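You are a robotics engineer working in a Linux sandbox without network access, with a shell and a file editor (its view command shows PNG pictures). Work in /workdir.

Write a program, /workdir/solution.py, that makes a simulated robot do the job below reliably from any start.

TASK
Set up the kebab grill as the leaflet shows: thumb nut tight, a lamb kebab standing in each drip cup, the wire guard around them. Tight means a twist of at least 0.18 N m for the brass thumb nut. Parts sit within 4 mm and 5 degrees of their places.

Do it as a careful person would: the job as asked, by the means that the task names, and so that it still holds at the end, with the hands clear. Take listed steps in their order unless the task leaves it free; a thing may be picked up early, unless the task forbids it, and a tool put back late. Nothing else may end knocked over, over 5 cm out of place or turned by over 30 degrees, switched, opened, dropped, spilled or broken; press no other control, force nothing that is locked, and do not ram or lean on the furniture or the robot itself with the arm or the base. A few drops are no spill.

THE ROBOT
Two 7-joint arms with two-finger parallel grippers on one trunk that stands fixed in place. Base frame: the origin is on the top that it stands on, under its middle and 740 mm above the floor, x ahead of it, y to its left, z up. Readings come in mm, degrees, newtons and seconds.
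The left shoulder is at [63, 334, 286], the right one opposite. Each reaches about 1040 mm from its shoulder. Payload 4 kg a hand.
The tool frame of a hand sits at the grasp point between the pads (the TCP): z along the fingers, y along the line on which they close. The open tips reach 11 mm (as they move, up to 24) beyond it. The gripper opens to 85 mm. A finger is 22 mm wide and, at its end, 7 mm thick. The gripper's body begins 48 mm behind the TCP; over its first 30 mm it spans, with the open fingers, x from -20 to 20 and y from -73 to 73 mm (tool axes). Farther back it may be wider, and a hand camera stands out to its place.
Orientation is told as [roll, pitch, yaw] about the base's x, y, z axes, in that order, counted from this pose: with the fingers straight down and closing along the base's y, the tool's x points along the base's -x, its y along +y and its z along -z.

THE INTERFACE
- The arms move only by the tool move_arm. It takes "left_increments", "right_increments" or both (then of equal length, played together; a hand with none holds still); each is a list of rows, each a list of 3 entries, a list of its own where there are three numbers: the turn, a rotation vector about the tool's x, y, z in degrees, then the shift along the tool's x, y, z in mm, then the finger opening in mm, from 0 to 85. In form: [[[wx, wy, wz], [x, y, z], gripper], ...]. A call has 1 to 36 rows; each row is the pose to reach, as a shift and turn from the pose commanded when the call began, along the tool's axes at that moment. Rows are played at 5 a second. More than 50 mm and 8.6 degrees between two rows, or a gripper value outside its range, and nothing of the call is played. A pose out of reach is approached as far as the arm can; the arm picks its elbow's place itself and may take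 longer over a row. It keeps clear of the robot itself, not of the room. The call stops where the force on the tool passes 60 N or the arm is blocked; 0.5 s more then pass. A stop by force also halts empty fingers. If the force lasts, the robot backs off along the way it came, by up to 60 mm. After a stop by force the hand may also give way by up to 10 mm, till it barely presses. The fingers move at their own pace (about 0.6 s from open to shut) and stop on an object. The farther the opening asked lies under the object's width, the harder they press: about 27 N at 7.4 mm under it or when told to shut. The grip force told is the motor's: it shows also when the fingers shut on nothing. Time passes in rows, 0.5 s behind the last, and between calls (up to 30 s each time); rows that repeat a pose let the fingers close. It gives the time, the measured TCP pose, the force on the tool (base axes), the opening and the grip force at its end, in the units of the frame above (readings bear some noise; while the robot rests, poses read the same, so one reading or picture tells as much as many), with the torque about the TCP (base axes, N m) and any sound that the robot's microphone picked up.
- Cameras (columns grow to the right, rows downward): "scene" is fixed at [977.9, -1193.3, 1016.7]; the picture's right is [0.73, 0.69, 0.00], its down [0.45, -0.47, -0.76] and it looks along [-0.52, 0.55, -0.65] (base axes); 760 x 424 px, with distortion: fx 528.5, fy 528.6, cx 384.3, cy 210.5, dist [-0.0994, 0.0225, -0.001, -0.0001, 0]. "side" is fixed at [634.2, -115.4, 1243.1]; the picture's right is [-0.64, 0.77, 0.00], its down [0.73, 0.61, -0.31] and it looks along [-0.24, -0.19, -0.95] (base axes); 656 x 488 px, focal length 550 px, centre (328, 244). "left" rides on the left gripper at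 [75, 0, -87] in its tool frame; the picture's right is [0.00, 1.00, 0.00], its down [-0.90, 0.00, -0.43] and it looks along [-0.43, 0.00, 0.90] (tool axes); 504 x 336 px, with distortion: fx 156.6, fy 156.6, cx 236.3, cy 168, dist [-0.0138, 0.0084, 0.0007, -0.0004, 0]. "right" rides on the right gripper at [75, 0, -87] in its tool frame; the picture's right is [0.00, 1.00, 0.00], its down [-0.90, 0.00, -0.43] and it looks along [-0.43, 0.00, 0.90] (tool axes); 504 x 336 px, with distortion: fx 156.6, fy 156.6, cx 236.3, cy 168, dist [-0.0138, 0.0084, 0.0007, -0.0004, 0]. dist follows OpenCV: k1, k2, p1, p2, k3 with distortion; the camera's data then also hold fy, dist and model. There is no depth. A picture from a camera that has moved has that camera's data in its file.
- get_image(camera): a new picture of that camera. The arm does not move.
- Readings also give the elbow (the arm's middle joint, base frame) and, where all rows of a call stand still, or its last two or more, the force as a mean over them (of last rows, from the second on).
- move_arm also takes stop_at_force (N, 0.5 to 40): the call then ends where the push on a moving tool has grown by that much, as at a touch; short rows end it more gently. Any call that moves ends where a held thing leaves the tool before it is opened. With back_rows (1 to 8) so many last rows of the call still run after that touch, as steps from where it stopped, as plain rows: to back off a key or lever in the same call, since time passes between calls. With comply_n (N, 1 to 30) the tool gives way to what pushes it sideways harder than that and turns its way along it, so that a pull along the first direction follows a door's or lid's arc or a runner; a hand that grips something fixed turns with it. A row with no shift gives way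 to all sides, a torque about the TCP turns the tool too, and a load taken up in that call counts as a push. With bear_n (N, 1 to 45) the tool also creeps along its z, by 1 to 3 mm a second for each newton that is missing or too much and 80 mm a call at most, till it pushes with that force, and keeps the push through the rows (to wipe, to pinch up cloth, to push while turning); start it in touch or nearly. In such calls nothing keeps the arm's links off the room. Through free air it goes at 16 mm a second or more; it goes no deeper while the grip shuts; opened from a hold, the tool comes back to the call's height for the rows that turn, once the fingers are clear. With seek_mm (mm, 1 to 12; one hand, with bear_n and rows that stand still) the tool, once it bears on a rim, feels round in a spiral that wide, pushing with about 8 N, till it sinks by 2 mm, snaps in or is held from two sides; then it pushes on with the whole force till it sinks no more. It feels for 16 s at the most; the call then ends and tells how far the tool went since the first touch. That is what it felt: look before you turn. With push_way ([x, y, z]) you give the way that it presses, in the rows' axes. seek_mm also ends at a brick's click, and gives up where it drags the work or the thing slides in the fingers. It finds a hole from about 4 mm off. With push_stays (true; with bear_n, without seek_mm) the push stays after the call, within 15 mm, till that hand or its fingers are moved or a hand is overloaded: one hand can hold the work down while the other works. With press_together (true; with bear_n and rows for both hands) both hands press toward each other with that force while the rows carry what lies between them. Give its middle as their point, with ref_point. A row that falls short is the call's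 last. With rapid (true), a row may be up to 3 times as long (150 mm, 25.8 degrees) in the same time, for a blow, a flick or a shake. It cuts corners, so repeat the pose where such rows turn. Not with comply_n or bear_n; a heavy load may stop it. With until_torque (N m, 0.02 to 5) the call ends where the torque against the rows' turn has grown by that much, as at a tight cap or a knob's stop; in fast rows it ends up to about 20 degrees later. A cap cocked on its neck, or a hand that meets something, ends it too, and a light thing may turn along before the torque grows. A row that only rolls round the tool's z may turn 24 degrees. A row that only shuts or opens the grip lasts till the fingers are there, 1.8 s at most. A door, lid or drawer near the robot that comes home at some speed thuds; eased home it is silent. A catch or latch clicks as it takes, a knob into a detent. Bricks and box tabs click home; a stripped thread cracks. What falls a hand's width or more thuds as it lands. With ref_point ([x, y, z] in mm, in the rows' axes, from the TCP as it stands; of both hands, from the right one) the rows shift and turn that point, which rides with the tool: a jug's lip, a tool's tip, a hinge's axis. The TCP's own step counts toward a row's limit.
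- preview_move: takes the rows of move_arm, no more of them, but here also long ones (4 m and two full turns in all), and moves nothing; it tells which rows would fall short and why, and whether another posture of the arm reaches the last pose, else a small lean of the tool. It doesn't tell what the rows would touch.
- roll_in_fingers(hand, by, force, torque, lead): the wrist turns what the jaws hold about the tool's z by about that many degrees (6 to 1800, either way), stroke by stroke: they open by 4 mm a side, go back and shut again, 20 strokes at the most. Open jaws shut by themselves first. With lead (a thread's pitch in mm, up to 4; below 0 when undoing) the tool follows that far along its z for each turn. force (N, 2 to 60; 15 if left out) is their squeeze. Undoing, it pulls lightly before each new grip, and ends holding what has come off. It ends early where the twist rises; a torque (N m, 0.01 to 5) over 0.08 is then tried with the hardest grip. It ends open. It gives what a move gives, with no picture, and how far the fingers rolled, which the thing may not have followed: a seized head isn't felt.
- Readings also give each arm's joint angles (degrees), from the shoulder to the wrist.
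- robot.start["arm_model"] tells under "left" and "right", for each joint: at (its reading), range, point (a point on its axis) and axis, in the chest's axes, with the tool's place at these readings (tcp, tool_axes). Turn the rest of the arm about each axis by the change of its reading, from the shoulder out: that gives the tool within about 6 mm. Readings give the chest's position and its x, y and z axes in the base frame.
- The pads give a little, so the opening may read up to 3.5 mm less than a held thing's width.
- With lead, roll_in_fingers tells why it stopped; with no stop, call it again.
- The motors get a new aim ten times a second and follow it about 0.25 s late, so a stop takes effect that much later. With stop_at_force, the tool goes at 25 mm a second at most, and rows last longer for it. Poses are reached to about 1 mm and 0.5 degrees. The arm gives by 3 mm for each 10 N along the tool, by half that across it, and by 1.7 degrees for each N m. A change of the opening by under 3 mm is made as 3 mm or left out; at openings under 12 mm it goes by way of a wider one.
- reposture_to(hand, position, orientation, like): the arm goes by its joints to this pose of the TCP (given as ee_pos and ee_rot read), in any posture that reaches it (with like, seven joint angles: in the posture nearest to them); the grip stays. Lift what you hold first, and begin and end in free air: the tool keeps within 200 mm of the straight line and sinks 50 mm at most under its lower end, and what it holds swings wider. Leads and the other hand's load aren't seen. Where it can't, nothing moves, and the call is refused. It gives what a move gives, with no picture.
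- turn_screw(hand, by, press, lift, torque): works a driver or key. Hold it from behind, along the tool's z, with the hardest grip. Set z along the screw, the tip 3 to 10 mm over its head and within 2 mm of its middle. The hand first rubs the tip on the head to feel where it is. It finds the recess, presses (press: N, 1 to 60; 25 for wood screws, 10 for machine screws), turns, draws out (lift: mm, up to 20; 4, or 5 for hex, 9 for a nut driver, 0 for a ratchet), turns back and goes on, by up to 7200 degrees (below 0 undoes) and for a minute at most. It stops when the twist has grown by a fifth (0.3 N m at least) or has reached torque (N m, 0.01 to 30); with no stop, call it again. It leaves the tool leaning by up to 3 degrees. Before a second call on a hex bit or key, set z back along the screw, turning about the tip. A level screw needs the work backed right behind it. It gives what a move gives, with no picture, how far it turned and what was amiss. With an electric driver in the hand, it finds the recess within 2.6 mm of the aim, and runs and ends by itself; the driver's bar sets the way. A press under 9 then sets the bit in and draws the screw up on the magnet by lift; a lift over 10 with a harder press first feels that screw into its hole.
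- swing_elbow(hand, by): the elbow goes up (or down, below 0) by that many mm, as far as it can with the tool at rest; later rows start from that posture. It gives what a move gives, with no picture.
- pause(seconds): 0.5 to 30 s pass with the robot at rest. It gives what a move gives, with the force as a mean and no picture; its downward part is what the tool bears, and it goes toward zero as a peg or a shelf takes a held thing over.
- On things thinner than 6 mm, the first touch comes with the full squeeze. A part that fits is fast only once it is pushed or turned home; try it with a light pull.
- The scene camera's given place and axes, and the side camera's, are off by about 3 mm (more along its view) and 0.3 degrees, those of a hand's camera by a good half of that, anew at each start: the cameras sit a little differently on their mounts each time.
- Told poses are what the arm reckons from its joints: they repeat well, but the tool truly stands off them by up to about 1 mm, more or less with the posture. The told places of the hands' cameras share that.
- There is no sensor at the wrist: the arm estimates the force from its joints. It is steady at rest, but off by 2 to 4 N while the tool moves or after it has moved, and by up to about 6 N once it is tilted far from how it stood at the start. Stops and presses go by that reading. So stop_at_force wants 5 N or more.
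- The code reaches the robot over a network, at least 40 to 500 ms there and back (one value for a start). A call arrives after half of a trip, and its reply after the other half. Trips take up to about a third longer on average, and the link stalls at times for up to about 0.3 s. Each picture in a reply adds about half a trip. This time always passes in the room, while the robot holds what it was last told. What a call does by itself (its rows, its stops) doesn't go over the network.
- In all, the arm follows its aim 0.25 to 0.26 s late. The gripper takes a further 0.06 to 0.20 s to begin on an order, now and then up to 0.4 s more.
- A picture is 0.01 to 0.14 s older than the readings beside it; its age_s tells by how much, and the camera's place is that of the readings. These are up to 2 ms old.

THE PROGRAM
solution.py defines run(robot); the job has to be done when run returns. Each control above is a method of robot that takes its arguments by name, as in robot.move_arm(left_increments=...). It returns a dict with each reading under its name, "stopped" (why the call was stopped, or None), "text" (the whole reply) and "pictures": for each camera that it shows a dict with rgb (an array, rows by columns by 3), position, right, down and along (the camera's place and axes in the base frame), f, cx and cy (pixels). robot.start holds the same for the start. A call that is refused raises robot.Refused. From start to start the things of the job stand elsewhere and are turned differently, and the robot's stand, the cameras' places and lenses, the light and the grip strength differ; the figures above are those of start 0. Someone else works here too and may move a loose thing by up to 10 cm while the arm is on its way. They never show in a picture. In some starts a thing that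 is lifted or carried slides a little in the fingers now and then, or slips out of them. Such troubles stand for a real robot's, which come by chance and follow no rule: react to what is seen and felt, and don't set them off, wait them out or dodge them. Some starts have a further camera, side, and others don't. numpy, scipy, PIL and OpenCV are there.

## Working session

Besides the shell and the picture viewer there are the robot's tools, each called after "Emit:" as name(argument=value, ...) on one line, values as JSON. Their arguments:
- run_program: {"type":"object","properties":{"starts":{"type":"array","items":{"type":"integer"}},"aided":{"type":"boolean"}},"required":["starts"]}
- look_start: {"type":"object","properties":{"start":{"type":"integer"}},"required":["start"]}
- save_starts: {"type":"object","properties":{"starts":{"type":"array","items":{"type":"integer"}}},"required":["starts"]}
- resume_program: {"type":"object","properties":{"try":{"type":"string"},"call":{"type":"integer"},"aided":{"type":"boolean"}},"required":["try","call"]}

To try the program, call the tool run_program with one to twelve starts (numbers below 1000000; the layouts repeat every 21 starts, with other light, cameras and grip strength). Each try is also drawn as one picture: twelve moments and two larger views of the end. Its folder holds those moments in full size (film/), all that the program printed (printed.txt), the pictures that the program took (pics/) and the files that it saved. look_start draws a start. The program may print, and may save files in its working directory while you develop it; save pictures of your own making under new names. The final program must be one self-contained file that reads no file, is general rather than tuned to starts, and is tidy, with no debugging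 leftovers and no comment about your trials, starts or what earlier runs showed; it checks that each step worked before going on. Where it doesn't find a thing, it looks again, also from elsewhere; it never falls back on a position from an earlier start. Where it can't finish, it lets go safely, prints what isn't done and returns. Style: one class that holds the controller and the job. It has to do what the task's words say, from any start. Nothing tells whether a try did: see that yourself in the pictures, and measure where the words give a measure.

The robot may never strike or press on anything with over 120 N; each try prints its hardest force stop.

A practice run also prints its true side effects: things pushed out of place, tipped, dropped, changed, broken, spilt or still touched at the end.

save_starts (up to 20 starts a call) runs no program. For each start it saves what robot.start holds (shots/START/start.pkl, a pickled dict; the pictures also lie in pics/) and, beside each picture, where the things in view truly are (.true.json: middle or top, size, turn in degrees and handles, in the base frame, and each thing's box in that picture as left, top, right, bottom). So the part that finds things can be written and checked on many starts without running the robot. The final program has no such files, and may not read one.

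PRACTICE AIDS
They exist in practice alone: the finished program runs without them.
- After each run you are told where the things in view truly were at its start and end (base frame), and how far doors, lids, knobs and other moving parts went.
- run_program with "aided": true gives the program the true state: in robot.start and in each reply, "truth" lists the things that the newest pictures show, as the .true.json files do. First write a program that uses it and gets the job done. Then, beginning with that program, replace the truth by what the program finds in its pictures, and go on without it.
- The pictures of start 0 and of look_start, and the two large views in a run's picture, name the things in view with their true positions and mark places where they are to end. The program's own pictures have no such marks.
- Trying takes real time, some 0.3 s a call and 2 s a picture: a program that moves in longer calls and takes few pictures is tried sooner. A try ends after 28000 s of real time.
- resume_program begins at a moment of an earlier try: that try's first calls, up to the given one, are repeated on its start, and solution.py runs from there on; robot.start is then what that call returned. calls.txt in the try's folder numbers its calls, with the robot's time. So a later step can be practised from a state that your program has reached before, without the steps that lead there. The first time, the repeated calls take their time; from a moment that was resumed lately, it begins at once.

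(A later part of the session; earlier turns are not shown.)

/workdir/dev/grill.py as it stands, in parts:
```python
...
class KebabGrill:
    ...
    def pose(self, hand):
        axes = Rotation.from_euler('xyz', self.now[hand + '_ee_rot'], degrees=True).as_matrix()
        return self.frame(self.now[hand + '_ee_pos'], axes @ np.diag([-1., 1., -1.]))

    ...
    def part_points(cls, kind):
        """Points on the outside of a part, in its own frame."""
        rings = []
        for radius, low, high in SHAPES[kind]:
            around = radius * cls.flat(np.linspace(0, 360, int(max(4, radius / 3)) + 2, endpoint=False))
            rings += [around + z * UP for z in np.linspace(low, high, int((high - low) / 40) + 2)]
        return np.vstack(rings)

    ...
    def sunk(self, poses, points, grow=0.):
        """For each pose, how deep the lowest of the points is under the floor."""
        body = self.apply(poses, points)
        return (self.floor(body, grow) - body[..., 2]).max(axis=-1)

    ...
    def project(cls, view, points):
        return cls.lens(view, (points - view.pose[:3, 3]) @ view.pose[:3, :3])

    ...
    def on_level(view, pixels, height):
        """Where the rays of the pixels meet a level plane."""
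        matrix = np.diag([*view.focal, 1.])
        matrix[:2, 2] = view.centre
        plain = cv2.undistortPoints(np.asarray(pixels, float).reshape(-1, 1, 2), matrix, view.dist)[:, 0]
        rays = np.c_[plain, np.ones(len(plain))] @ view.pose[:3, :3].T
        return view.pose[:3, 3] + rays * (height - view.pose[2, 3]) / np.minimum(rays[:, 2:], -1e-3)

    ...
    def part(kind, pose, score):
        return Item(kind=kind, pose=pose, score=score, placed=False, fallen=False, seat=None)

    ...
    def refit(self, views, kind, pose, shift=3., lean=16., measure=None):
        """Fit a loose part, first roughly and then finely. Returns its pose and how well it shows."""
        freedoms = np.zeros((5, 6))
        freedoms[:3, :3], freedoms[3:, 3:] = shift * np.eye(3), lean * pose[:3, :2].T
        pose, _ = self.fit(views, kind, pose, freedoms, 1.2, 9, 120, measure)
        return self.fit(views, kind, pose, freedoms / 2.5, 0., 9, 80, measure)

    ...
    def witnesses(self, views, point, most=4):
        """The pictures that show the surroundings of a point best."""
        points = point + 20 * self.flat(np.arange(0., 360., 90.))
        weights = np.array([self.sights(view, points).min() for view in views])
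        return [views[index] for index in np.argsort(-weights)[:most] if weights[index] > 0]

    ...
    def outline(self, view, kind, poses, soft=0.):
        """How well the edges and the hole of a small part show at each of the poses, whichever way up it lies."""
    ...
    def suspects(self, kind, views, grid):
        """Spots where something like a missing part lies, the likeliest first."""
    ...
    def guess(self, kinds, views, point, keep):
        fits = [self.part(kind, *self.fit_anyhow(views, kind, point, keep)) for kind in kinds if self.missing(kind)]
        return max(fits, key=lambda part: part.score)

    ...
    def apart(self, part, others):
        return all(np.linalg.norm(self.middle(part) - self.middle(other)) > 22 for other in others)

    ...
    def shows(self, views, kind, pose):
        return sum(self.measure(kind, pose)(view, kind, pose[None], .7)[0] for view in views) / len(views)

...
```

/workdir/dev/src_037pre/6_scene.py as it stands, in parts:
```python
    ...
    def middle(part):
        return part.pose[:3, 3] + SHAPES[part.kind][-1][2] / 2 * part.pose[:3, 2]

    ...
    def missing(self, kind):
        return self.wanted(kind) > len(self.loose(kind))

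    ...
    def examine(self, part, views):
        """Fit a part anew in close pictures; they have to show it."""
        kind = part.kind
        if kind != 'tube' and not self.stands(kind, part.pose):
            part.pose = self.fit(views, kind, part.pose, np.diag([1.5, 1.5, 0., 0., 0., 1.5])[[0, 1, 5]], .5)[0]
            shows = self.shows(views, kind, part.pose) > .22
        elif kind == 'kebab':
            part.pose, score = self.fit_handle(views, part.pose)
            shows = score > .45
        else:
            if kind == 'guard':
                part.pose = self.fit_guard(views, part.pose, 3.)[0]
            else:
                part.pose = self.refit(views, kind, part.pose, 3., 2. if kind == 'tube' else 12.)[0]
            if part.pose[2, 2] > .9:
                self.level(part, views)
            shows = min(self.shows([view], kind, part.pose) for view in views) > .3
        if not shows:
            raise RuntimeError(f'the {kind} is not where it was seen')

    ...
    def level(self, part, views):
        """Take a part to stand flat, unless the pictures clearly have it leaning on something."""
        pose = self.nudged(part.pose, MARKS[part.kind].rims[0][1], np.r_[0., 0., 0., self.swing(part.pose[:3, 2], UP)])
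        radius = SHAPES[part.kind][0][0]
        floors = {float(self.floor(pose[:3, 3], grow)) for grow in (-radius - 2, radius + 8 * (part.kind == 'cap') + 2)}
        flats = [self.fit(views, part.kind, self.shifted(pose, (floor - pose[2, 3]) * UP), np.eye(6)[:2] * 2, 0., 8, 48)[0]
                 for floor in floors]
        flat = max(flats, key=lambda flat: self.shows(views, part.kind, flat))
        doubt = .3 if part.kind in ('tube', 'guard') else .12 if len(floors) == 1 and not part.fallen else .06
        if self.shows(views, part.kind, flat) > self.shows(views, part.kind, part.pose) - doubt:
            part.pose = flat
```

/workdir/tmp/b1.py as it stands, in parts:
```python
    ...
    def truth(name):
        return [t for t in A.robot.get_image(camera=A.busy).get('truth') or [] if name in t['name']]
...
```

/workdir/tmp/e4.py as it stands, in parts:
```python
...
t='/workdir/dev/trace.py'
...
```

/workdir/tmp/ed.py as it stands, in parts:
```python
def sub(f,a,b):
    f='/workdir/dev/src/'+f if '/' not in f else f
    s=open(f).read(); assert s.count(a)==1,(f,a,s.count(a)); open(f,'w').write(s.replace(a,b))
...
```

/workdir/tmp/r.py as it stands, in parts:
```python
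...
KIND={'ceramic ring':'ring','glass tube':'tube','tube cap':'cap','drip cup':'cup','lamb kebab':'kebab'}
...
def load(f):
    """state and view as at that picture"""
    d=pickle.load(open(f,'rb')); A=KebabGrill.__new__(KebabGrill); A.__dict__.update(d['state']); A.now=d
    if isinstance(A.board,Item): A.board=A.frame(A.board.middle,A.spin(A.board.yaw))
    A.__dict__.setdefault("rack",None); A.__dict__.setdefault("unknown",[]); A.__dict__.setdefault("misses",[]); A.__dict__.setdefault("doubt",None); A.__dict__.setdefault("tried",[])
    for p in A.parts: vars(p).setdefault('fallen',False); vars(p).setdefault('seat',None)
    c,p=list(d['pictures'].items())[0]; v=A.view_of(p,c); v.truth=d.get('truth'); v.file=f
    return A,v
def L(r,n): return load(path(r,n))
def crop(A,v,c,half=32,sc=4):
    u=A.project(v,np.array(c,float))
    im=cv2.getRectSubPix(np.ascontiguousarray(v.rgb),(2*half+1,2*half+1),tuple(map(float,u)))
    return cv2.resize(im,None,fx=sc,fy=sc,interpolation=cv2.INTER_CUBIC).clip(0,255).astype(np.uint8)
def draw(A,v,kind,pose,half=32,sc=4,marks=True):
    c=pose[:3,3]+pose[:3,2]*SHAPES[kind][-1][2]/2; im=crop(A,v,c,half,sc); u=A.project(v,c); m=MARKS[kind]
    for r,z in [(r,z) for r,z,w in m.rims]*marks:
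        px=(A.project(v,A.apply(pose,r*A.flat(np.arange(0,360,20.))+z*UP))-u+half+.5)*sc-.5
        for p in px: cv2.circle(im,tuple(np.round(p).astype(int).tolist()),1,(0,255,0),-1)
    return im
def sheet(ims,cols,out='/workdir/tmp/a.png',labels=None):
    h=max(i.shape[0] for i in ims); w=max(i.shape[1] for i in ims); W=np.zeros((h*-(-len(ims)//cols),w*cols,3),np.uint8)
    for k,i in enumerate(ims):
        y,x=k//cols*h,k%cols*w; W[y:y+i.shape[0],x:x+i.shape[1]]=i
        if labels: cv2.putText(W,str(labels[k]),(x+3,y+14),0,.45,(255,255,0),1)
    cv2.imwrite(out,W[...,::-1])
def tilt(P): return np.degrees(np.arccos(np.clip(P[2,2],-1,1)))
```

```bash
cd /workdir/runs; grep -H "slipped out" */log.txt */printed.txt 2>/dev/null | cut -c1-150; ls | sed 's/_start/ /' | awk '{a[$1]=a[$1]" "$2} END{for(k in a)print k,a[k]}' | sort | tail -22; echo; grep -E '!!|-- |RELAY|ODD|END|cap' 036_start6/log.txt | cut -c1-220 | head -40; for s in 1 2 4 7 12; do echo == $s; grep -E '!!|-- |RELAY|ODD|END' 036_start$s/log.txt | cut -c1-200; done
```

```text
024_start5/log.txt:[665|21] !! lift raised RuntimeError('the nut slipped out')
024_start5/log.txt:[665|21] !! take raised RuntimeError('the nut slipped out')
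024_start5/log.txt:[1110|94] !! install raised RuntimeError('the nut is not in its place: the nut slipped out')
032_start0/log.txt:[701|26] !! lift raised RuntimeError('the cup slipped out')
032_start0/log.txt:[701|26] !! take raised RuntimeError('the cup slipped out')
032_start3/log.txt:[291|16] !! lift raised RuntimeError('the cap slipped out')
032_start3/log.txt:[291|16] !! take raised RuntimeError('the cap slipped out')
032_start3/log.txt:[724|29] !! lift raised RuntimeError('the cup slipped out')
032_start3/log.txt:[724|29] !! take raised RuntimeError('the cup slipped out')
032_start8/log.txt:[153|15] !! lift raised RuntimeError('the ring slipped out')
032_start8/log.txt:[153|15] !! take raised RuntimeError('the ring slipped out')
032_start8/log.txt:[972|33] !! lift raised RuntimeError('the kebab slipped out')
032_start8/log.txt:[972|33] !! take raised RuntimeError('the kebab slipped out')
035_start19/log.txt:[735|73] !! take raised RuntimeError('the cup slipped out')
035_start19/log.txt:[940|112] !! take raised RuntimeError('the cup slipped out')
035_start19/log.txt:[1237|136] !! take raised RuntimeError('the kebab slipped out')
035_start5/log.txt:[1115|60] !! take raised RuntimeError('the kebab slipped out')
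035_start5/log.txt:[1147|63] !! take raised RuntimeError('the kebab slipped out')
035_start5/log.txt:[1308|69] !! take raised RuntimeError('the kebab slipped out')
036_start1/log.txt:[755|37] !! take raised RuntimeError('the cup slipped out')
036_start12/log.txt:[702|40] !! take raised RuntimeError('the cup slipped out')
036_start3/log.txt:[677|33] !! take raised RuntimeError('the cup slipped out')
023_start0/printed.txt:[203|21] !! lift raised RuntimeError('the cap slipped out')
023_start0/printed.txt:[203|21] !! take raised RuntimeError('the cap slipped out')
023_start12/printed.txt:[286|22] !! lift raised RuntimeError('the nut slipped out')
023_start12/printed.txt:[286|22] !! take raised RuntimeError('the nut slipped out')
024_start5/printed.txt:Not done: 1 nut, 7 cup, 7 kebab, 1 guard (the nut is not in its place: the nut slipped out)
017  1
018  1
019  0 12
020  12
021  11 13 16 2 3 4 5 6 8 9
022  1
023  0 1 12 2 3 5
024  1 12 4 5
025  12
026  12
027  5
028  12
029  4
030  4
031  4
032  0 11 16 2 3 8
033  13 19 5
034  13 19 5
035  13 19 5
036  0 1 12 16 18 2 3 4 6 7 8 9
037  9
038  9

[40|3] track 6 [ 248.9 -302.1    0. ] -0.3 went 5.1 !! MOVED
[44|3] track 7 [ 246.3 -297.7    0. ] -0.3 went 5.1 !! MOVED
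[135|25] parts ([294.0, -591.0], 0) ([295.0, -104.0], -1) kebab[ 208.1 -134.3   10. ]/0:1.22 kebab[298.5 -75.4  10. ]/0:1.16 kebab[236.2 -75.5  10. ]/0:1.14 kebab[ 379.8 -127.5   10. ]/0:1.09 kebab[ 320.6 -132.1   10. ]/
[179|29] == choose tube[   0.6 -634.6   21.9]/90 RELAY tube[ 105.4 -630.     0. ]/0 right score 11.6 lean 19>75 ODD w46
[213|30] -- set_down 32 tube[ 105.3 -631.7    0.2]/0
[255|31] == choose cap[ 144.7 -540.6    0.9]/1 seat None right score 13.1 lean 30>30 
[258|31] examine [37] cap[ 144.9 -538.3   -2.1]/10 moved [ 0.2  2.3 -3. ] [99.]
[258|31] take !! REPLAN op 58.0 F [0.5, -0.2, 2.5] stop 
[258|40] !! choose raised RuntimeError('no hand gets a grip on a cap')
[277|43] anyhow [38, 41, 39] cap[ 143.4 -540.5    1.1]/3 mid [ 143.7 -540.5    8.1] 0.94
[277|44] anyhow [40, 41, 39] cap[ 235.4 -291.6   73.9]/87 mid [ 228.5 -290.8   74.4] 0.24
[277|45] anyhow [40, 41, 39] cap[ 229.8 -383.1   55.7]/20 mid [ 231.  -381.    62.2] 0.08
[277|46] anyhow [40, 39, 41] cap[ 293.8 -553.1   14.1]/15 mid [ 294.7 -551.5   20.8] 0.53
[277|47] anyhow [39, 38, 40] cap[ 293.1 -627.    14.7]/9 mid [ 294.2 -627.3   21.6] 0.50
[277|48] anyhow [40, 39] cap[ 372.8 -554.6   16.4]/24 mid [ 371.6 -552.    22.7] 0.46
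[308|51] anyhow [42, 43, 44] cap[ 145.3 -540.3    0.2]/2 mid [ 145.2 -540.6    7.2] 0.75
[308|51] -- search [ 144.6 -539.5    4.8] 44 fallen ['cap[ 145.3 -540.3    0.2]/2'] missing []
[308|52] == choose cap[ 145.3 -540.3    0.2]/2 seat None right score 13.2 lean 32>30 
[317|52] examine [45] cap[ 144.2 -538.1   -2.2]/12 moved [-1.1  2.2 -2.3] [99.]
[317|52] take !! REPLAN op 58.0 F [-1.0, 0.4, 1.5] stop 
[317|59] !! choose raised RuntimeError('no hand gets a grip on a cap')
[331|61] anyhow [46, 49, 47] cap[ 143.5 -540.9    1.6]/6 mid [ 144.1 -540.5    8.6] 0.93
[331|62] anyhow [48, 49, 47] cap[ 222.1 -289.    70.2]/81 mid [ 228.5 -291.7   71.3] 0.20
[331|64] anyhow [48, 49, 47] cap[ 229.7 -382.8   55.4]/20 mid [ 231.  -380.8   62. ] 0.09
[331|65] anyhow [48, 47, 49] cap[ 293.  -553.3   18. ]/18 mid [ 295.  -553.8   24.7] 0.54
[331|66] anyhow [48, 47] cap[ 372.2 -554.1   16.4]/24 mid [ 371.7 -551.3   22.8] 0.49
[331|68] anyhow [47, 46, 48] cap[ 292.3 -629.3   16.6]/25 mid [ 292.1 -626.3   22.9] 0.47
[363|71] anyhow [50, 51, 52] cap[ 145.1 -540.4   -0.1]/2 mid [ 145.  -540.6    6.9] 0.75
[363|71] -- search [ 144.3 -539.5    4.7] 52 fallen ['cap[ 145.1 -540.4   -0.1]/2'] missing []
[379|72] -- search [ 243.5 -302.6    0. ] 56 fallen ['cap[ 145.1 -540.4   -0.1]/2'] missing []
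[379|72] == choose cap[ 145.1 -540.4   -0.1]/2 seat None right score 13.2 lean 32>30 
[386|73] examine [57] cap[ 144.1 -537.9   -2.1]/12 moved [-1.1  2.4 -2. ] [99.]
[386|73] take !! REPLAN op 58.0 F [-1.3, 0.9, 0.7] stop 
[386|82] !! choose raised RuntimeError('no hand gets a grip on a cap')
[404|85] anyhow [58, 61, 60] cap[ 143.5 -540.6    0.4]/3 mid [ 143.9 -540.6    7.4] 0.94
[404|86] anyhow [60, 61, 59] cap[ 216.5 -293.2   74.3]/90 mid [ 223.4 -293.6   74.3] 0.24
[404|88] anyhow [60, 61, 59] cap[ 230.6 -383.3   55.6]/20 mid [ 231.7 -381.2   62.2] 0.10
[404|89] anyhow [60, 59, 61] cap[ 292.9 -552.4   17.4]/19 mid [ 294.8 -553.5   24. ] 0.55
[404|90] anyhow [59, 58, 60] cap[ 294.2 -626.    12.9]/9 mid [ 295.1 -626.7   19.8] 0.53
[404|90] anyhow [60, 59] cap[ 374.8 -551.4   16. ]/25 mid [ 371.8 -551.5   22.3] 0.45
== 1
[290|27] lower height 3.0 op 29.6 F [-1.9, 0.3, 2.2] stop stopped in row 8 (right hand !! HIGH
[538|29] lower height 5.0 op 13.9 F [-3.3, 0.9, -0.1] stop stopped in row 9 (right han !! HIGH
[755|37] !! take raised RuntimeError('the cup slipped out')
[758|37] -- unload 63 cup[ 426.7 -553.9   55.3]/0
[793|47] -- search [ 426.7 -553.9   72.3] 70 fallen ['cup[ 493.4 -546.2   30.3]/135'] missing []
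[793|58] == choose cup[ 493.4 -546.2   30.3]/135 RELAY cup[ 348.4 -775.1    8.6]/35 right score -1.5 lean 40>63 ODD w46
[847|58] -- set_down 72 cup[ 348.4 -775.5    7.8]/35
[879|69] -- search [ 340.1 -780.3   21.8] 79 fallen ['cup[ 359.9 -779.4    2. ]/2'] missing []
[1386|85] -- search [ 298.3 -300.3    0. ] 133 fallen [] missing []
[1462|89] END ring:0 tube:0 cap:0 nut:0 cup:0 kebab:0 guard:0
== 2
[190|30] == choose tube[ 244.6 -905.5   22.2]/89 RELAY tube[ 240. -660.   10.]/0 right score 11.4 lean 17>75 ODD w46
[224|31] -- set_down 32 tube[ 241.1 -660.    10. ]/0
[334|34] lower height 3.2 op 27.5 F [0.4, 1.2, 2.5] stop stopped in row 9 (right hand) !! HIGH
[338|34] lower height 3.1 op 27.5 F [-1.0, 0.6, 1.9] stop stopped in row 8 (right hand !! HIGH
[750|45] !! examine raised RuntimeError('the cup is not where it was seen')
[778|57] -- search [ 155.6 -613.1   22.4] 72 fallen ['cup[ 162.6 -612.6    6.9]/26'] missing []
[787|57] !! examine raised RuntimeError('the cup is not where it was seen')
[816|70] -- search [ 155.4 -613.2   22. ] 81 fallen ['cup[ 162.4 -612.6    6.9]/25'] missing []
[830|71] -- search [ 242.1 -293.1    0. ] 85 fallen ['cup[ 162.4 -612.6    6.9]/25'] missing []
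[1291|87] -- search [ 243.8 -292.     0. ] 139 fallen [] missing []
[1352|90] END ring:0 tube:0 cap:0 nut:0 cup:0 kebab:0 guard:0
== 4
[267|29] lower height 3.0 op 28.8 F [0.8, -1.0, 2.5] stop stopped in row 8 (right hand !! HIGH
[702|38] lower height 4.5 op 13.6 F [0.8, -0.7, 1.4] stop stopped in row 10 (right han !! HIGH
[875|44] lower height 24.2 op 13.3 F [0.0, -2.1, 1.2] stop stopped in row 9 (left hand) !! HIGH
[894|44] lower height 23.2 op 13.3 F [-0.3, -1.2, 0.5] stop stopped in row 6 (left hand !! HIGH
[1199|58] -- search [ 344.3 -290.6    0. ] 122 fallen [] missing []
[1252|60] END ring:0 tube:0 cap:0 nut:0 cup:0 kebab:0 guard:0
== 7
[154|28] == choose tube[ 243.8 -898.3   22.9]/88 RELAY tube[ 190. -770.    0.]/0 right score 12.3 lean 17>75 ODD w46
[188|29] -- set_down 32 tube[ 191.3 -770.9    0.4]/0
[546|33] lower height 5.5 op 12.1 F [-1.4, -0.4, 0.7] stop stopped in row 9 (right han !! HIGH
[1159|55] -- search [ 296.2 -299.3    0. ] 117 fallen [] missing []
[1220|59] END ring:0 tube:0 cap:0 nut:0 cup:0 kebab:0 guard:0
== 12
[22|2] track 3 [250.8 598.1   0. ] -0.1 went 5.1 !! MOVED
[25|2] track 4 [248.6 603.5   0. ] -0.2 went 6.0 !! MOVED
[141|29] == choose tube[243.   -8.7  22.7]/89 RELAY tube[140. 130.   0.]/0 right score 8.8 lean 13>83 ODD w46
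[175|30] -- set_down 28 tube[140.  130.6   1.4]/0
[288|33] lower height 3.1 op 27.5 F [0.8, -0.2, -2.2] stop stopped in row 10 (left han !! HIGH
[294|33] lower height 3.0 op 27.5 F [0.6, -1.6, -0.7] stop stopped in row 8 (left hand !! HIGH
[702|40] !! take raised RuntimeError('the cup slipped out')
[705|40] -- unload 61 cup[439.6 369.9  44.2]/1
[742|50] -- search [439.5 369.7  61.2] 70 fallen ['cup[439.3 368.3   0.6]/3'] missing []
[780|51] lower height 6.1 op 12.0 F [-1.3, -0.2, 0.9] stop stopped in row 9 (left hand !! HIGH
[1170|64] -- search [247.4 600.8   0. ] 124 fallen [] missing []
[1220|67] END ring:0 tube:0 cap:0 nut:0 cup:0 kebab:0 guard:0
```

```bash
cd /workdir/tmp; grep -B6 -A1 'examine raised' ../runs/036_start2/log.txt ../runs/036_start8/log.txt -h | grep -v anyhow | cut -c1-180; grep -A4 'search \[ 242.1' ../runs/036_start2/log.txt | cut -c1-200; ls ../runs/036_start2/0{6[3-6],7[2-5]}_* ../runs/036_start8/04[1-4]_*
```

```text
[722|43] track 62 [ 242.7 -293.     0. ] -1.0 went 2.2 
[729|43] lower height 0.0 op 13.6 F [0.9, 0.7, 4.4] stop stopped in row 13 (right hand 
[736|43] track 63 [ 242.8 -292.8    0. ] -0.8 went 0.3 
[736|43] seated 63 cup[ 310.8 -294.6   48. ]/0 [-0.  -0.7  0. ] [89.] 
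[736|45] == choose cup[ 162.9 -612.4    7. ]/26 seat 3 right score 8.6 lean 20>46 
[743|45] examine [64] cup[ 163.9 -612.7    5.5]/29 moved [ 0.9 -0.3 -1.5] [96.]
[750|45] !! examine raised RuntimeError('the cup is not where it was seen')
[757|46] track 66 [ 242.4 -293.1    0. ] -0.9 went 0.6 
--
[778|57] -- search [ 155.6 -613.1   22.4] 72 fallen ['cup[ 162.6 -612.6    6.9]/26'] missing []
[778|57] == choose cup[ 162.6 -612.6    6.9]/26 seat 3 right score 8.5 lean 31>46 
[785|57] examine [73] cup[ 163.2 -612.7    5. ]/27 moved [ 0.6 -0.1 -1.9] [79.]
[787|57] !! examine raised RuntimeError('the cup is not where it was seen')
[795|58] track 75 [ 242.1 -293.1    0. ] -1.0 went 0.4 
--
[288|27] track 41 [ 244.9 -300.1    0. ] -0.1 went 0.3 
[296|27] lower height 2.3 op 28.0 F [-1.6, 1.2, 0.4] stop stopped in row 8 (right hand 
[300|27] lower height 0.7 op 27.6 F [0.2, 0.1, -0.2] stop stopped in row 10 (right han 
[507|28] tight True [245.4, -300.4, 250.9] [-69.1, -25.5, -48.4, 127.4, -20.3, 71.7, -93.8]
[508|28] == choose cup[ 407.6 -756.1    2.3]/4 seat 4 right score 12.7 lean 50>54 
[515|28] examine [42] cup[ 407.2 -757.6    0. ]/0 moved [-0.5 -1.5 -2.3] [96.]
[524|29] !! examine raised RuntimeError('the cup is not where it was seen')
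[535|29] track 44 [ 244.9 -300.1    0. ] -0.1 went 0.0 
--
[2067|234] -- search [   6.2 -898.7    0. ] 261 fallen ['kebab[ 295.8 -239.9   54.8]/93', 'kebab[ 318.3 -309.    74.3]/113', 'cup[   43.9 -1027.     28.2]/112'] missing []
[2067|237] == choose cup[   43.9 -1027.     28.2]/112 RELAY cup[ 226.9 -678.7   17.8]/35 right score 9.8 lean 22>55 ODD w46
[2074|237] !! examine raised RuntimeError('the cup is not where it was seen')
[2082|239] track 263 [ 246.2 -298.7    0. ] -0.3 went 0.0 
[830|71] -- search [ 242.1 -293.1    0. ] 85 fallen ['cup[ 162.4 -612.6    6.9]/25'] missing []
[830|72] == choose cup[ 162.4 -612.6    6.9]/25 seat 3 right score 8.3 lean 49>46 
[836|72] examine [86] cup[ 163.  -612.2    4.1]/27 moved [ 0.6  0.4 -2.8] [81.]
[840|72] examine [86, 87] cup[ 163.6 -612.8    6.7]/28 moved [ 0.6 -0.5  2.6] [80. 48.]
[851|72] take ok op 14.1 F [0.8, 0.3, 1.4] stop 
../runs/036_start2/063_seated_cup.pkl
../runs/036_start2/064_take_cup.pkl
../runs/036_start2/065_take_cup.pkl
../runs/036_start2/066_look_round.pkl
../runs/036_start2/072_inspect.pkl
../runs/036_start2/073_take_cup.pkl
../runs/036_start2/074_take_cup.pkl
../runs/036_start2/075_look_round.pkl
../runs/036_start8/041_insert_nut.pkl
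../runs/036_start8/042_take_cup.pkl
../runs/036_start8/043_take_cup.pkl
../runs/036_start8/044_look_round.pkl
```

```bash
cd /workdir/tmp; cat > t4.py <<'EOF'
from r import *
ims=[];lab=[]
for run,ns,kind in (('036_start2',(64,65),'cup'),('036_start2',(73,74),'cup'),('036_start8',(42,43),'cup'),('036_start6',(37,45),'cap')):
    for n in ns:
        A,v=L(run,n); p=A.doubt
        ims.append(draw(A,v,kind,p.pose,45,3)); lab.append(f'{run[4:]} {n} {A.shows([v],kind,p.pose):.2f}')
        print(run,n,p.pose[:3,3],tilt(p.pose),A.project(v,p.pose[:3,3]),[ (t['middle']) for t in v.truth if KIND.get(t['name'] if 'name' in t else '')==kind and np.linalg.norm(np.array(t['middle'])-p.pose[:3,3])<40] if v.truth else None)
sheet(ims,4,labels=lab)
EOF
python t4.py
```

```text
Traceback (most recent call last):
  File "/workdir/tmp/t4.py", line 7, in <module>
    print(run,n,p.pose[:3,3],tilt(p.pose),A.project(v,p.pose[:3,3]),[ (t['middle']) for t in v.truth if KIND.get(t['name'] if 'name' in t else '')==kind and np.linalg.norm(np.array(t['middle'])-p.pose[:3,3])<40] if v.truth else None)
                                                                                                                                                                                     ~^^^^^^^^^^
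KeyError: 'middle'
```

View /workdir/tmp/a.png

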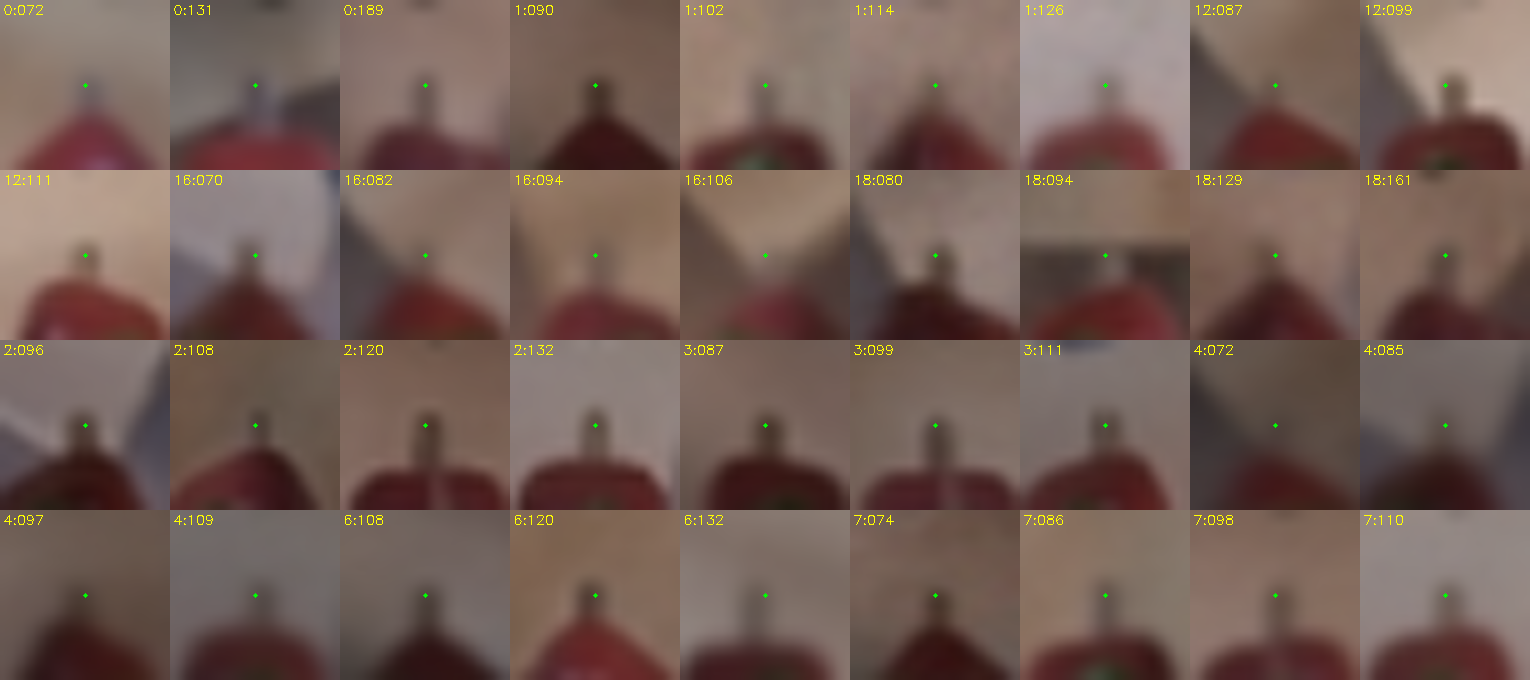

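```bash
cd /workdir/tmp; sed -i "s/,\[ (t\['middle'\]).*$/)/" t4.py; python t4.py
```

```text
036_start2 64 [ 162.9 -612.4    7. ] 26.447613351194697 [236.5  99.6]
036_start2 65 [ 163.9 -612.7    5.5] 28.683646716304054 [238.3 118.6]
036_start2 73 [ 162.6 -612.6    6.9] 26.344027767657824 [232.7  86. ]
036_start2 74 [ 163.2 -612.7    5. ] 27.37875515602401 [254.3 114.6]
036_start8 42 [ 407.6 -756.1    2.3] 3.685832070954972 [234.9 129.8]
036_start8 43 [ 407.2 -757.6    0. ] 1.9090959104164224e-06 [236.4  87.5]
036_start6 37 [ 144.7 -540.6    0.9] 1.1251577383727496 [236.  129.4]
036_start6 45 [ 145.3 -540.3    0.2] 2.199775073738768 [235.8 129.4]
```

View /workdir/tmp/a.png

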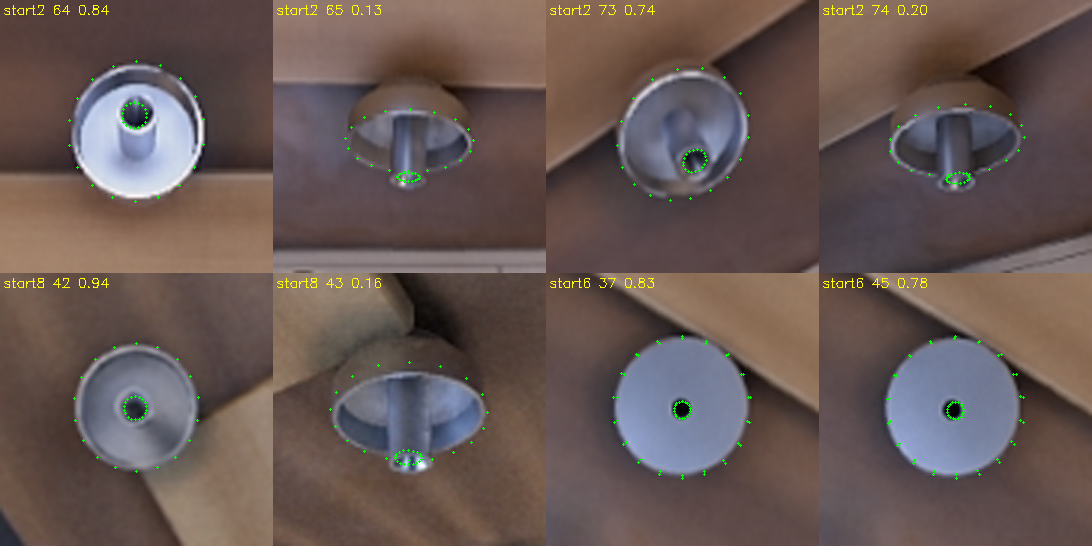

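```bash
cd /workdir/tmp; cat > t5.py <<'EOF'
from r import *
ims=[];lab=[]
for run,ns,kind in (('036_start2',(64,65),'cup'),('036_start2',(73,74),'cup'),('036_start2',(86,87),'cup'),('036_start8',(42,43),'cup'),('036_start6',(37,),'cap'),('036_start6',(45,),'cap')):
    V=[L(run,n)[1] for n in ns]; A,v=L(run,ns[-1]); p=A.doubt
    tr=[t for t in v.truth if KIND.get(t.get('name'))==kind]
    if ns[0]==64: print(v.truth[:3])
    for name,pose in (('start',p.pose),('refit',A.refit(V,kind,p.pose,3.,12.)[0]),('outl',A.refit(V,kind,p.pose,3.,12.,A.outline)[0])):
        print(run,ns,name,pose[:3,3],'%.0f'%tilt(pose),np.array([100*A.shows([v],kind,pose) for v in V]),np.array([100*A.outline(v,kind,pose[None],.7)[0] for v in V]),'sunk',A.sunk(pose[None],A.part_points(kind),-3.))
        if name!='start': ims.append(draw(A,v,kind,pose,45,3)); lab.append(f'{ns[-1]} {name}')
sheet(ims,6,labels=lab)
EOF
python t5.py
```

```text
[{'name': 'orange grill base', 'centre': [243.0, -292.0, 102.0], 'size': [214.0, 214.0, 204.0], 'yaw': 89.0, 'tilt': 0, 'foot_top_z': [0.0, 204.0]}, {'name': 'ceramic ring', 'centre': [243.0, -293.0, 56.0], 'size': [52.0, 49.0, 17.0], 'yaw': 59.0, 'tilt': 0, 'foot_top_z': [48.0, 65.0]}, {'name': 'glass tube', 'centre': [243.0, -292.0, 123.0], 'size': [46.0, 46.0, 130.0], 'yaw': -175.0, 'tilt': 180, 'foot_top_z': [58.0, 188.0]}]
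036_start2 (64, 65) start [ 163.9 -612.7    5.5] 29 [93.5 13.3] [71.  25.9] sunk [1.1]
036_start2 (64, 65) refit [ 163.9 -612.5    7.5] 30 [92.7 24.5] [72.4 36.9] sunk [-0.7]
036_start2 (64, 65) outl [ 163.1 -612.1    6.9] 30 [81.1 24.9] [74.8 39.8] sunk [0.]
036_start2 (73, 74) start [ 163.2 -612.7    5. ] 27 [76.  19.7] [56.9 18.6] sunk [1.6]
036_start2 (73, 74) refit [ 162.9 -612.6    6.4] 27 [76.7 27.8] [64.3 32.4] sunk [0.2]
036_start2 (73, 74) outl [ 162.  -612.3    6.2] 26 [71.5 25.4] [66.2 32.8] sunk [0.1]
036_start2 (86, 87) start [ 163.  -612.2    4.1] 27 [78.5 19. ] [58.9  8. ] sunk [2.7]
036_start2 (86, 87) refit [ 163.4 -612.1    6.2] 28 [79.8 48. ] [67.4 45. ] sunk [0.8]
036_start2 (86, 87) outl [ 162.7 -612.     6.5] 27 [77.1 44.9] [70.5 49.1] sunk [0.3]
036_start8 (42, 43) start [ 407.2 -757.6    0. ] 0 [93.6 16.3] [72.3 21. ] sunk [2.]
036_start8 (42, 43) refit [ 407.8 -755.3    0.9] 5 [92.2 42.8] [77.7 45.5] sunk [0.5]
036_start8 (42, 43) outl [ 407.8 -755.6    1.3] 5 [92.2 40.7] [80.4 47.9] sunk [-0.]
036_start6 (37,) start [ 144.7 -540.6    0.9] 1 [83.] [94.] sunk [-0.6]
036_start6 (37,) refit [ 144.5 -542.3   -2.4] 12 [98.8] [86.5] sunk [5.7]
036_start6 (37,) outl [ 144.3 -538.8    1.4] 8 [86.6] [100.7] sunk [0.8]
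036_start6 (45,) start [ 145.3 -540.3    0.2] 2 [77.5] [88.4] sunk [0.5]
036_start6 (45,) refit [ 144.4 -537.4   -2.9] 12 [99.1] [83.8] sunk [6.4]
036_start6 (45,) outl [ 145.  -538.8    0.9] 6 [85.5] [99.5] sunk [0.7]
```

View /workdir/tmp/a.png

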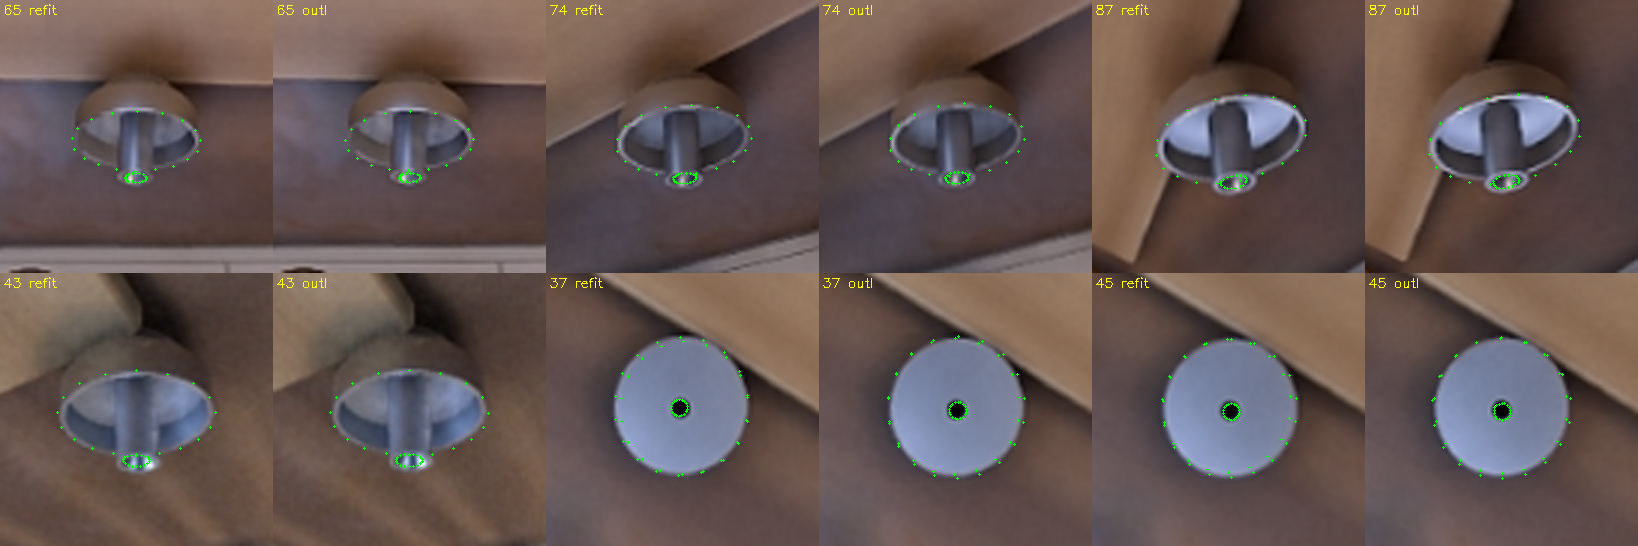

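```bash
cd /workdir/tmp; cat > e5.py <<'EOF'
from ed import *
sub('6_scene.py',"""            shows = min(self.shows([view], kind, part.pose) for view in views) > .3
""","""            shows = all(self.shows([view], kind, part.pose) > (.3 if view.pose[:3, 2] @ part.pose[:3, 2] < -.85 else .15) for view in views)
""")
sub('6_scene.py',"""        if self.shows(views, part.kind, flat) > self.shows""","""        doubt += .04 * max(self.sunk(part.pose[None], self.part_points(part.kind), -3.)[0] - 1.5, 0.)
        if self.shows(views, part.kind, flat) > self.shows""")
EOF
python e5.py; cd ..; python dev/build.py; cd tmp; cat > t6.py <<'EOF'
from r import *
import re
out=[]
for d in sorted(glob.glob('/workdir/runs/03[3-6]_*')):
    fs=sorted(glob.glob(d+'/*.pkl')); groups=[];cur=[]
    for f in fs:
        if 'look_round' in f:
            cur.append(f)
            if len(cur)==4: groups.append(cur);cur=[]
        else:
            if len(cur)>1: groups.append(cur)
            cur=[]
    for g in groups[1:]:
        A,_=load(g[-1]); V=[load(f)[1] for f in g]
        if not A.missing('kebab'): continue
        T={}
        for v in V:
            for t in v.truth or []:
                if t['name']=='lamb kebab' and t['tilt']>8: T[tuple(t['centre'])]=t
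        c=np.mean([A.on_level(v,[v.centre-[0,35]],0.)[0] for v in V],axis=0)
        T=[t for k,t in T.items() if np.hypot(*(np.array(k)-c)[:2])<250 and not any(np.linalg.norm(A.middle(p)-k)<25 for p in A.parts if p.kind=='kebab')]
        if T:
            print(d.split('/')[-1],g[0].split('/')[-1][:3],c[:2],[(t['centre'],t['tilt']) for t in T],flush=True); out.append((g,T))
pickle.dump(out,open('fk.pkl','wb'))
EOF
time python t6.py
```

```text
035_start19 118 [292.3 -23.3] [([377.0, 39.0, 12.0], 90)]
035_start19 134 [ 230.7 -111.9] [([207.0, -93.0, 58.0], 51), ([153.0, -292.0, 134.0], 33)]
035_start19 153 [344.5 -81.9] [([208.0, -93.0, 53.0], 55)]
035_start19 182 [353.4 -29.5] [([209.0, -93.0, 52.0], 56)]
035_start19 212 [ 319.1 -181.7] [([121.0, -261.0, 34.0], 109)]
035_start19 230 [ 276.2 -191.4] [([120.0, -261.0, 34.0], 109), ([422.0, -158.0, 12.0], 90)]
035_start19 244 [ 381.1 -511.3] [([389.0, -516.0, 22.0], 90)]
035_start19 272 [ 186.1 -132.9] [([121.0, -262.0, 12.0], 90), ([75.0, -254.0, 29.0], 105)]
035_start19 285 [  73.1 -153.6] [([121.0, -262.0, 12.0], 90), ([75.0, -257.0, 29.0], 105)]
035_start19 300 [  62.6 -146.3] [([75.0, -257.0, 29.0], 105)]
035_start19 312 [  68.7 -254.1] [([121.0, -262.0, 12.0], 90), ([75.0, -257.0, 29.0], 105)]
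035_start19 334 [  70. -255.] [([121.0, -262.0, 12.0], 90), ([75.0, -257.0, 29.0], 105)]
035_start19 358 [  67.5 -255. ] [([121.0, -262.0, 12.0], 90), ([75.0, -257.0, 29.0], 105)]
035_start19 373 [  67.3 -255.6] [([121.0, -262.0, 12.0], 90), ([75.0, -257.0, 29.0], 105)]
035_start19 388 [  67.  -255.2] [([121.0, -262.0, 12.0], 90), ([75.0, -257.0, 29.0], 105)]
035_start19 403 [  67. -256.] [([121.0, -262.0, 12.0], 90), ([75.0, -257.0, 29.0], 105)]
035_start19 418 [  67.5 -254.3] [([121.0, -262.0, 12.0], 90), ([75.0, -257.0, 29.0], 105)]
035_start19 433 [  66.8 -255.2] [([121.0, -262.0, 12.0], 90), ([75.0, -257.0, 29.0], 105)]
035_start5 123 [278.  229.3] [([304.0, 308.0, 25.0], 102)]
035_start5 132 [258.1 307.3] [([303.0, 306.0, 25.0], 102)]
035_start5 143 [ 276.7 -169.3] [([280.0, -170.0, 23.0], 90)]
036_start0 106 [ 220.5 -251.5] [([110.0, -419.0, 15.0], 93)]
036_start0 116 [ 336.1 -533.3] [([340.0, -533.0, 23.0], 90)]
036_start0 132 [291.5 -29. ] [([337.0, 61.0, 23.0], 101)]
036_start0 143 [ 283.6 -532.4] [([290.0, -531.0, 23.0], 90)]
036_start0 163 [350.7 -31.4] [([339.0, -51.0, 115.0], 18)]
036_start0 169 [347.1 -88.5] [([341.0, -46.0, 115.0], 15)]
036_start0 175 [ 237.3 -249.4] [([341.0, -46.0, 115.0], 15)]
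036_start0 195 [306.1 -55.5] [([329.0, -50.0, 113.0], 22), ([114.0, -170.0, 13.0], 90)]
036_start0 216 [ 272.1 -182.1] [([102.0, -215.0, 13.0], 90), ([323.0, -56.0, 111.0], 27), ([110.0, -166.0, 13.0], 90)]
036_start0 225 [ 215.8 -246.9] [([323.0, -56.0, 111.0], 27), ([110.0, -166.0, 13.0], 90)]
036_start0 240 [  91.3 -212.7] [([102.0, -215.0, 13.0], 90), ([108.0, -159.0, 13.0], 90)]
036_start18 095 [350.7 -33. ] [([362.0, -134.0, 37.0], 110)]
036_start18 106 [ 303.  -553.8] [([305.0, -559.0, 23.0], 90)]
036_start18 133 [336.9 -84.3] [([304.0, -83.0, 116.0], 14)]
036_start18 142 [ 201.2 -234.9] [([304.0, -83.0, 116.0], 14)]
036_start18 152 [372.3 -76.3] [([302.0, -81.0, 116.0], 15)]
036_start18 174 [ 291.8 -240.2] [([441.0, -180.0, 13.0], 90), ([152.0, -345.0, 41.0], 114)]
036_start18 185 [ 284.5 -453.4] [([309.0, -458.0, 23.0], 90), ([152.0, -345.0, 41.0], 114)]
036_start18 205 [ 231.9 -506.4] [([256.0, -508.0, 23.0], 90)]
036_start3 115 [190.5 322.4] [([112.0, 377.0, 39.0], 112)]
036_start3 150 [201.  450.3] [([111.0, 378.0, 38.0], 111)]
036_start3 232 [190.5 147.9] [([111.0, 378.0, 38.0], 111)]
036_start8 123 [ 263.3 -244.6] [([414.0, -240.0, 24.0], 101)]
036_start8 143 [ 263.7 -245. ] [([376.0, -369.0, 40.0], 113)]
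036_start8 157 [ 263.7 -246.3] [([349.0, -168.0, 52.0], 94), ([376.0, -370.0, 40.0], 113)]
036_start9 097 [351.6 -82.3] [([346.0, -109.0, 115.0], 21)]
036_start9 105 [ 199.3 -310.4] [([346.0, -109.0, 115.0], 21)]
036_start9 139 [ 242.9 -357.8] [([187.0, -304.0, 68.0], 92), ([81.0, -264.0, 37.0], 110)]
036_start9 208 [  63.8 -179.2] [([81.0, -264.0, 37.0], 110)]
real	0m1.718s
user	0m1.265s
sys	0m0.283s
```

```bash
cd /workdir/tmp; cat > t7.py <<'EOF'
from r import *
D=pickle.load(open('fk.pkl','rb'))
seen=set()
for g,T in D:
    key=(g[0].split('/')[-2],)+tuple(tuple(np.round(np.array(t['centre'])/20)) for t in T)
    if key in seen: continue
    seen.add(key)
    A,_=load(g[-1]); V=[load(f)[1] for f in g]
    c=np.mean([A.on_level(v,[v.centre-[0,35]],0.)[0] for v in V],axis=0)
    grid=A.grid(c-280,c+280)
    t0=time.time()
    spots=A.suspects('kebab',V,grid)
    G=[A.guess(('kebab',),A.witnesses(V,s,3),s,2) for s in spots if A.witnesses(V,s)]
    s=f"{g[0].split('/')[-2][2:]} {g[0].split('/')[-1][:3]} "
    used=set()
    for t in T:
        k=np.array(t['centre'],float)
        ds=min([np.linalg.norm((p-k)[:2]) for p in spots],default=999)
        i=int(np.argmin([np.linalg.norm(A.middle(p)-k) for p in G])) if G else None
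        if i is None: s+=' NONE'; continue
        e=np.linalg.norm(A.middle(G[i])-k)
        if e<40: used.add(i)
        s+=f"| {k} t{t['tilt']} spot {ds:.0f} err {e:.0f} t{tilt(G[i].pose):.0f} s{G[i].score:.2f} {'MISS'*bool(e>20 or G[i].score<.2 or not A.apart(G[i],A.parts))} "
    print(s,'|| others',[f'{p.score:.2f}'+'k'*(not A.apart(p,A.parts)) for i,p in enumerate(G) if i not in used],flush=True)
EOF
time python t7.py
```

```text
5_start19 118 | [377.  39.  12.] t90 spot 37 err 2 t92 s0.66   || others []
5_start19 134 | [207. -93.  58.] t51 spot 19 err 1 t50 s0.51  | [ 153. -292.  134.] t33 spot 54 err 42 t62 s0.22 MISS  || others ['0.22', '0.20', '0.51']
5_start19 153 | [208. -93.  53.] t55 spot 30 err 2 t54 s0.51   || others ['0.60']
5_start19 212 | [ 121. -261.   34.] t109 spot 43 err 77 t159 s0.41 MISS  || others ['0.41', '0.45']
5_start19 230 | [ 120. -261.   34.] t109 spot 50 err 79 t158 s0.35 MISS | [ 422. -158.   12.] t90 spot 16 err 1 t88 s0.71   || others ['0.35']
5_start19 244 | [ 389. -516.   22.] t90 spot 16 err 3 t90 s0.61   || others ['0.34', '0.35']
5_start19 272 | [ 121. -262.   12.] t90 spot 17 err 4 t90 s0.42  | [  75. -254.   29.] t105 spot 44 err 49 t90 s0.42 MISS  || others ['0.33']
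5_start19 300 | [  75. -257.   29.] t105 spot 45 err 43 t106 s0.30 MISS  || others ['0.61', '0.30k', '0.41k']
5_start5 123 | [304. 308.  25.] t102 spot 21 err 1 t102 s0.60   || others ['0.60']
5_start5 143 | [ 280. -170.   23.] t90 spot 16 err 2 t91 s0.61   || others ['0.29', '0.29', '0.25']
6_start0 106 | [ 110. -419.   15.] t93 spot 406 err 411 t33 s0.30 MISS  || others ['0.30', '0.24', '0.38', '0.34k']
6_start0 116 | [ 340. -533.   23.] t90 spot 12 err 4 t91 s0.60   || others ['0.46', '0.60', '0.44']
6_start0 132 | [337.  61.  23.] t101 spot 37 err 2 t101 s0.49   || others ['0.33k', '0.49']
6_start0 143 | [ 290. -531.   23.] t90 spot 18 err 3 t92 s0.60   || others ['0.62', '0.40', '0.24']
6_start0 163 | [339. -51. 115.] t18 spot 40 err 84 t90 s0.45 MISS  || others ['0.45k']
6_start0 169 | [341. -46. 115.] t15 spot 25 err 34 t54 s0.21 MISS  || others ['0.36k']
6_start0 195 | [329. -50. 113.] t22 spot 35 err 81 t88 s0.39 MISS | [ 114. -170.   13.] t90 spot 213 err 206 t88 s0.39 MISS  || others ['0.39']
6_start0 216 | [ 102. -215.   13.] t90 spot 46 err 2 t92 s0.32  | [323. -56. 111.] t27 spot 55 err 70 t86 s0.41 MISS | [ 110. -166.   13.] t90 spot 39 err 49 t92 s0.32 MISS  || others ['0.41k']
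6_start0 225 | [323. -56. 111.] t27 spot 10 err 37 t127 s0.24 MISS | [ 110. -166.   13.] t90 spot 191 err 208 t90 s0.49 MISS  || others ['0.31', '0.49k']
6_start0 240 | [ 102. -215.   13.] t90 spot 46 err 2 t91 s0.43  | [ 108. -159.   13.] t90 spot 14 err 1 t88 s0.59   || others ['0.43k', '0.59']
6_start18 095 | [ 362. -134.   37.] t110 spot 5 err 3 t112 s0.54   || others []
6_start18 106 | [ 305. -559.   23.] t90 spot 41 err 3 t90 s0.55   || others ['0.47', '0.45', '0.57']
6_start18 133 | [304. -83. 116.] t14 spot 4 err 28 t21 s0.22 MISS  || others ['0.17']
6_start18 174 | [ 441. -180.   13.] t90 spot 37 err 1 t91 s0.53  | [ 152. -345.   41.] t114 spot 15 err 42 t80 s0.19 MISS  || others ['0.19', '0.58']
6_start18 185 | [ 309. -458.   23.] t90 spot 17 err 2 t90 s0.64  | [ 152. -345.   41.] t114 spot 8 err 2 t114 s0.49   || others []
6_start18 205 | [ 256. -508.   23.] t90 spot 216 err 243 t106 s0.32 MISS  || others ['0.39', '0.32', '0.35', '0.26']
6_start3 115 | [112. 377.  39.] t112 spot 38 err 1 t112 s0.36   || others ['0.29', '0.20']
6_start8 123 | [ 414. -240.   24.] t101 spot 38 err 1 t101 s0.62   || others ['0.54']
6_start8 143 | [ 376. -369.   40.] t113 spot 35 err 1 t113 s0.44   || others []
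6_start8 157 | [ 349. -168.   52.] t94 spot 38 err 3 t94 s0.55  | [ 376. -370.   40.] t113 spot 34 err 1 t113 s0.44   || others []
6_start9 097  NONE || others []
6_start9 139 | [ 187. -304.   68.] t92 spot 72 err 71 t154 s0.36 MISS | [  81. -264.   37.] t110 spot 123 err 146 t154 s0.36 MISS  || others ['0.34', '0.36', '0.36', '0.33']
6_start9 208 | [  81. -264.   37.] t110 spot 80 err 117 t92 s0.47 MISS  || others ['0.47k']
real	0m58.694s
user	0m58.303s
sys	0m0.732s
```

```bash
cd /workdir/tmp; cat > t8.py <<'EOF'
from r import *
ims=[];lab=[]
for run,n0,c in (('036_start0',163,[339,-51,115]),('036_start18',133,[304,-83,116]),('036_start9',97,[346,-109,115])):
    for n in range(n0,n0+4):
        A,v=L(run,n); im=crop(A,v,c,62,3); ims.append(im); lab.append(f'{run[4:]} {n} z{v.pose[2,3]:.0f}')
sheet(ims,4,labels=lab)
EOF
python t8.py
```

```text
(no output)
```

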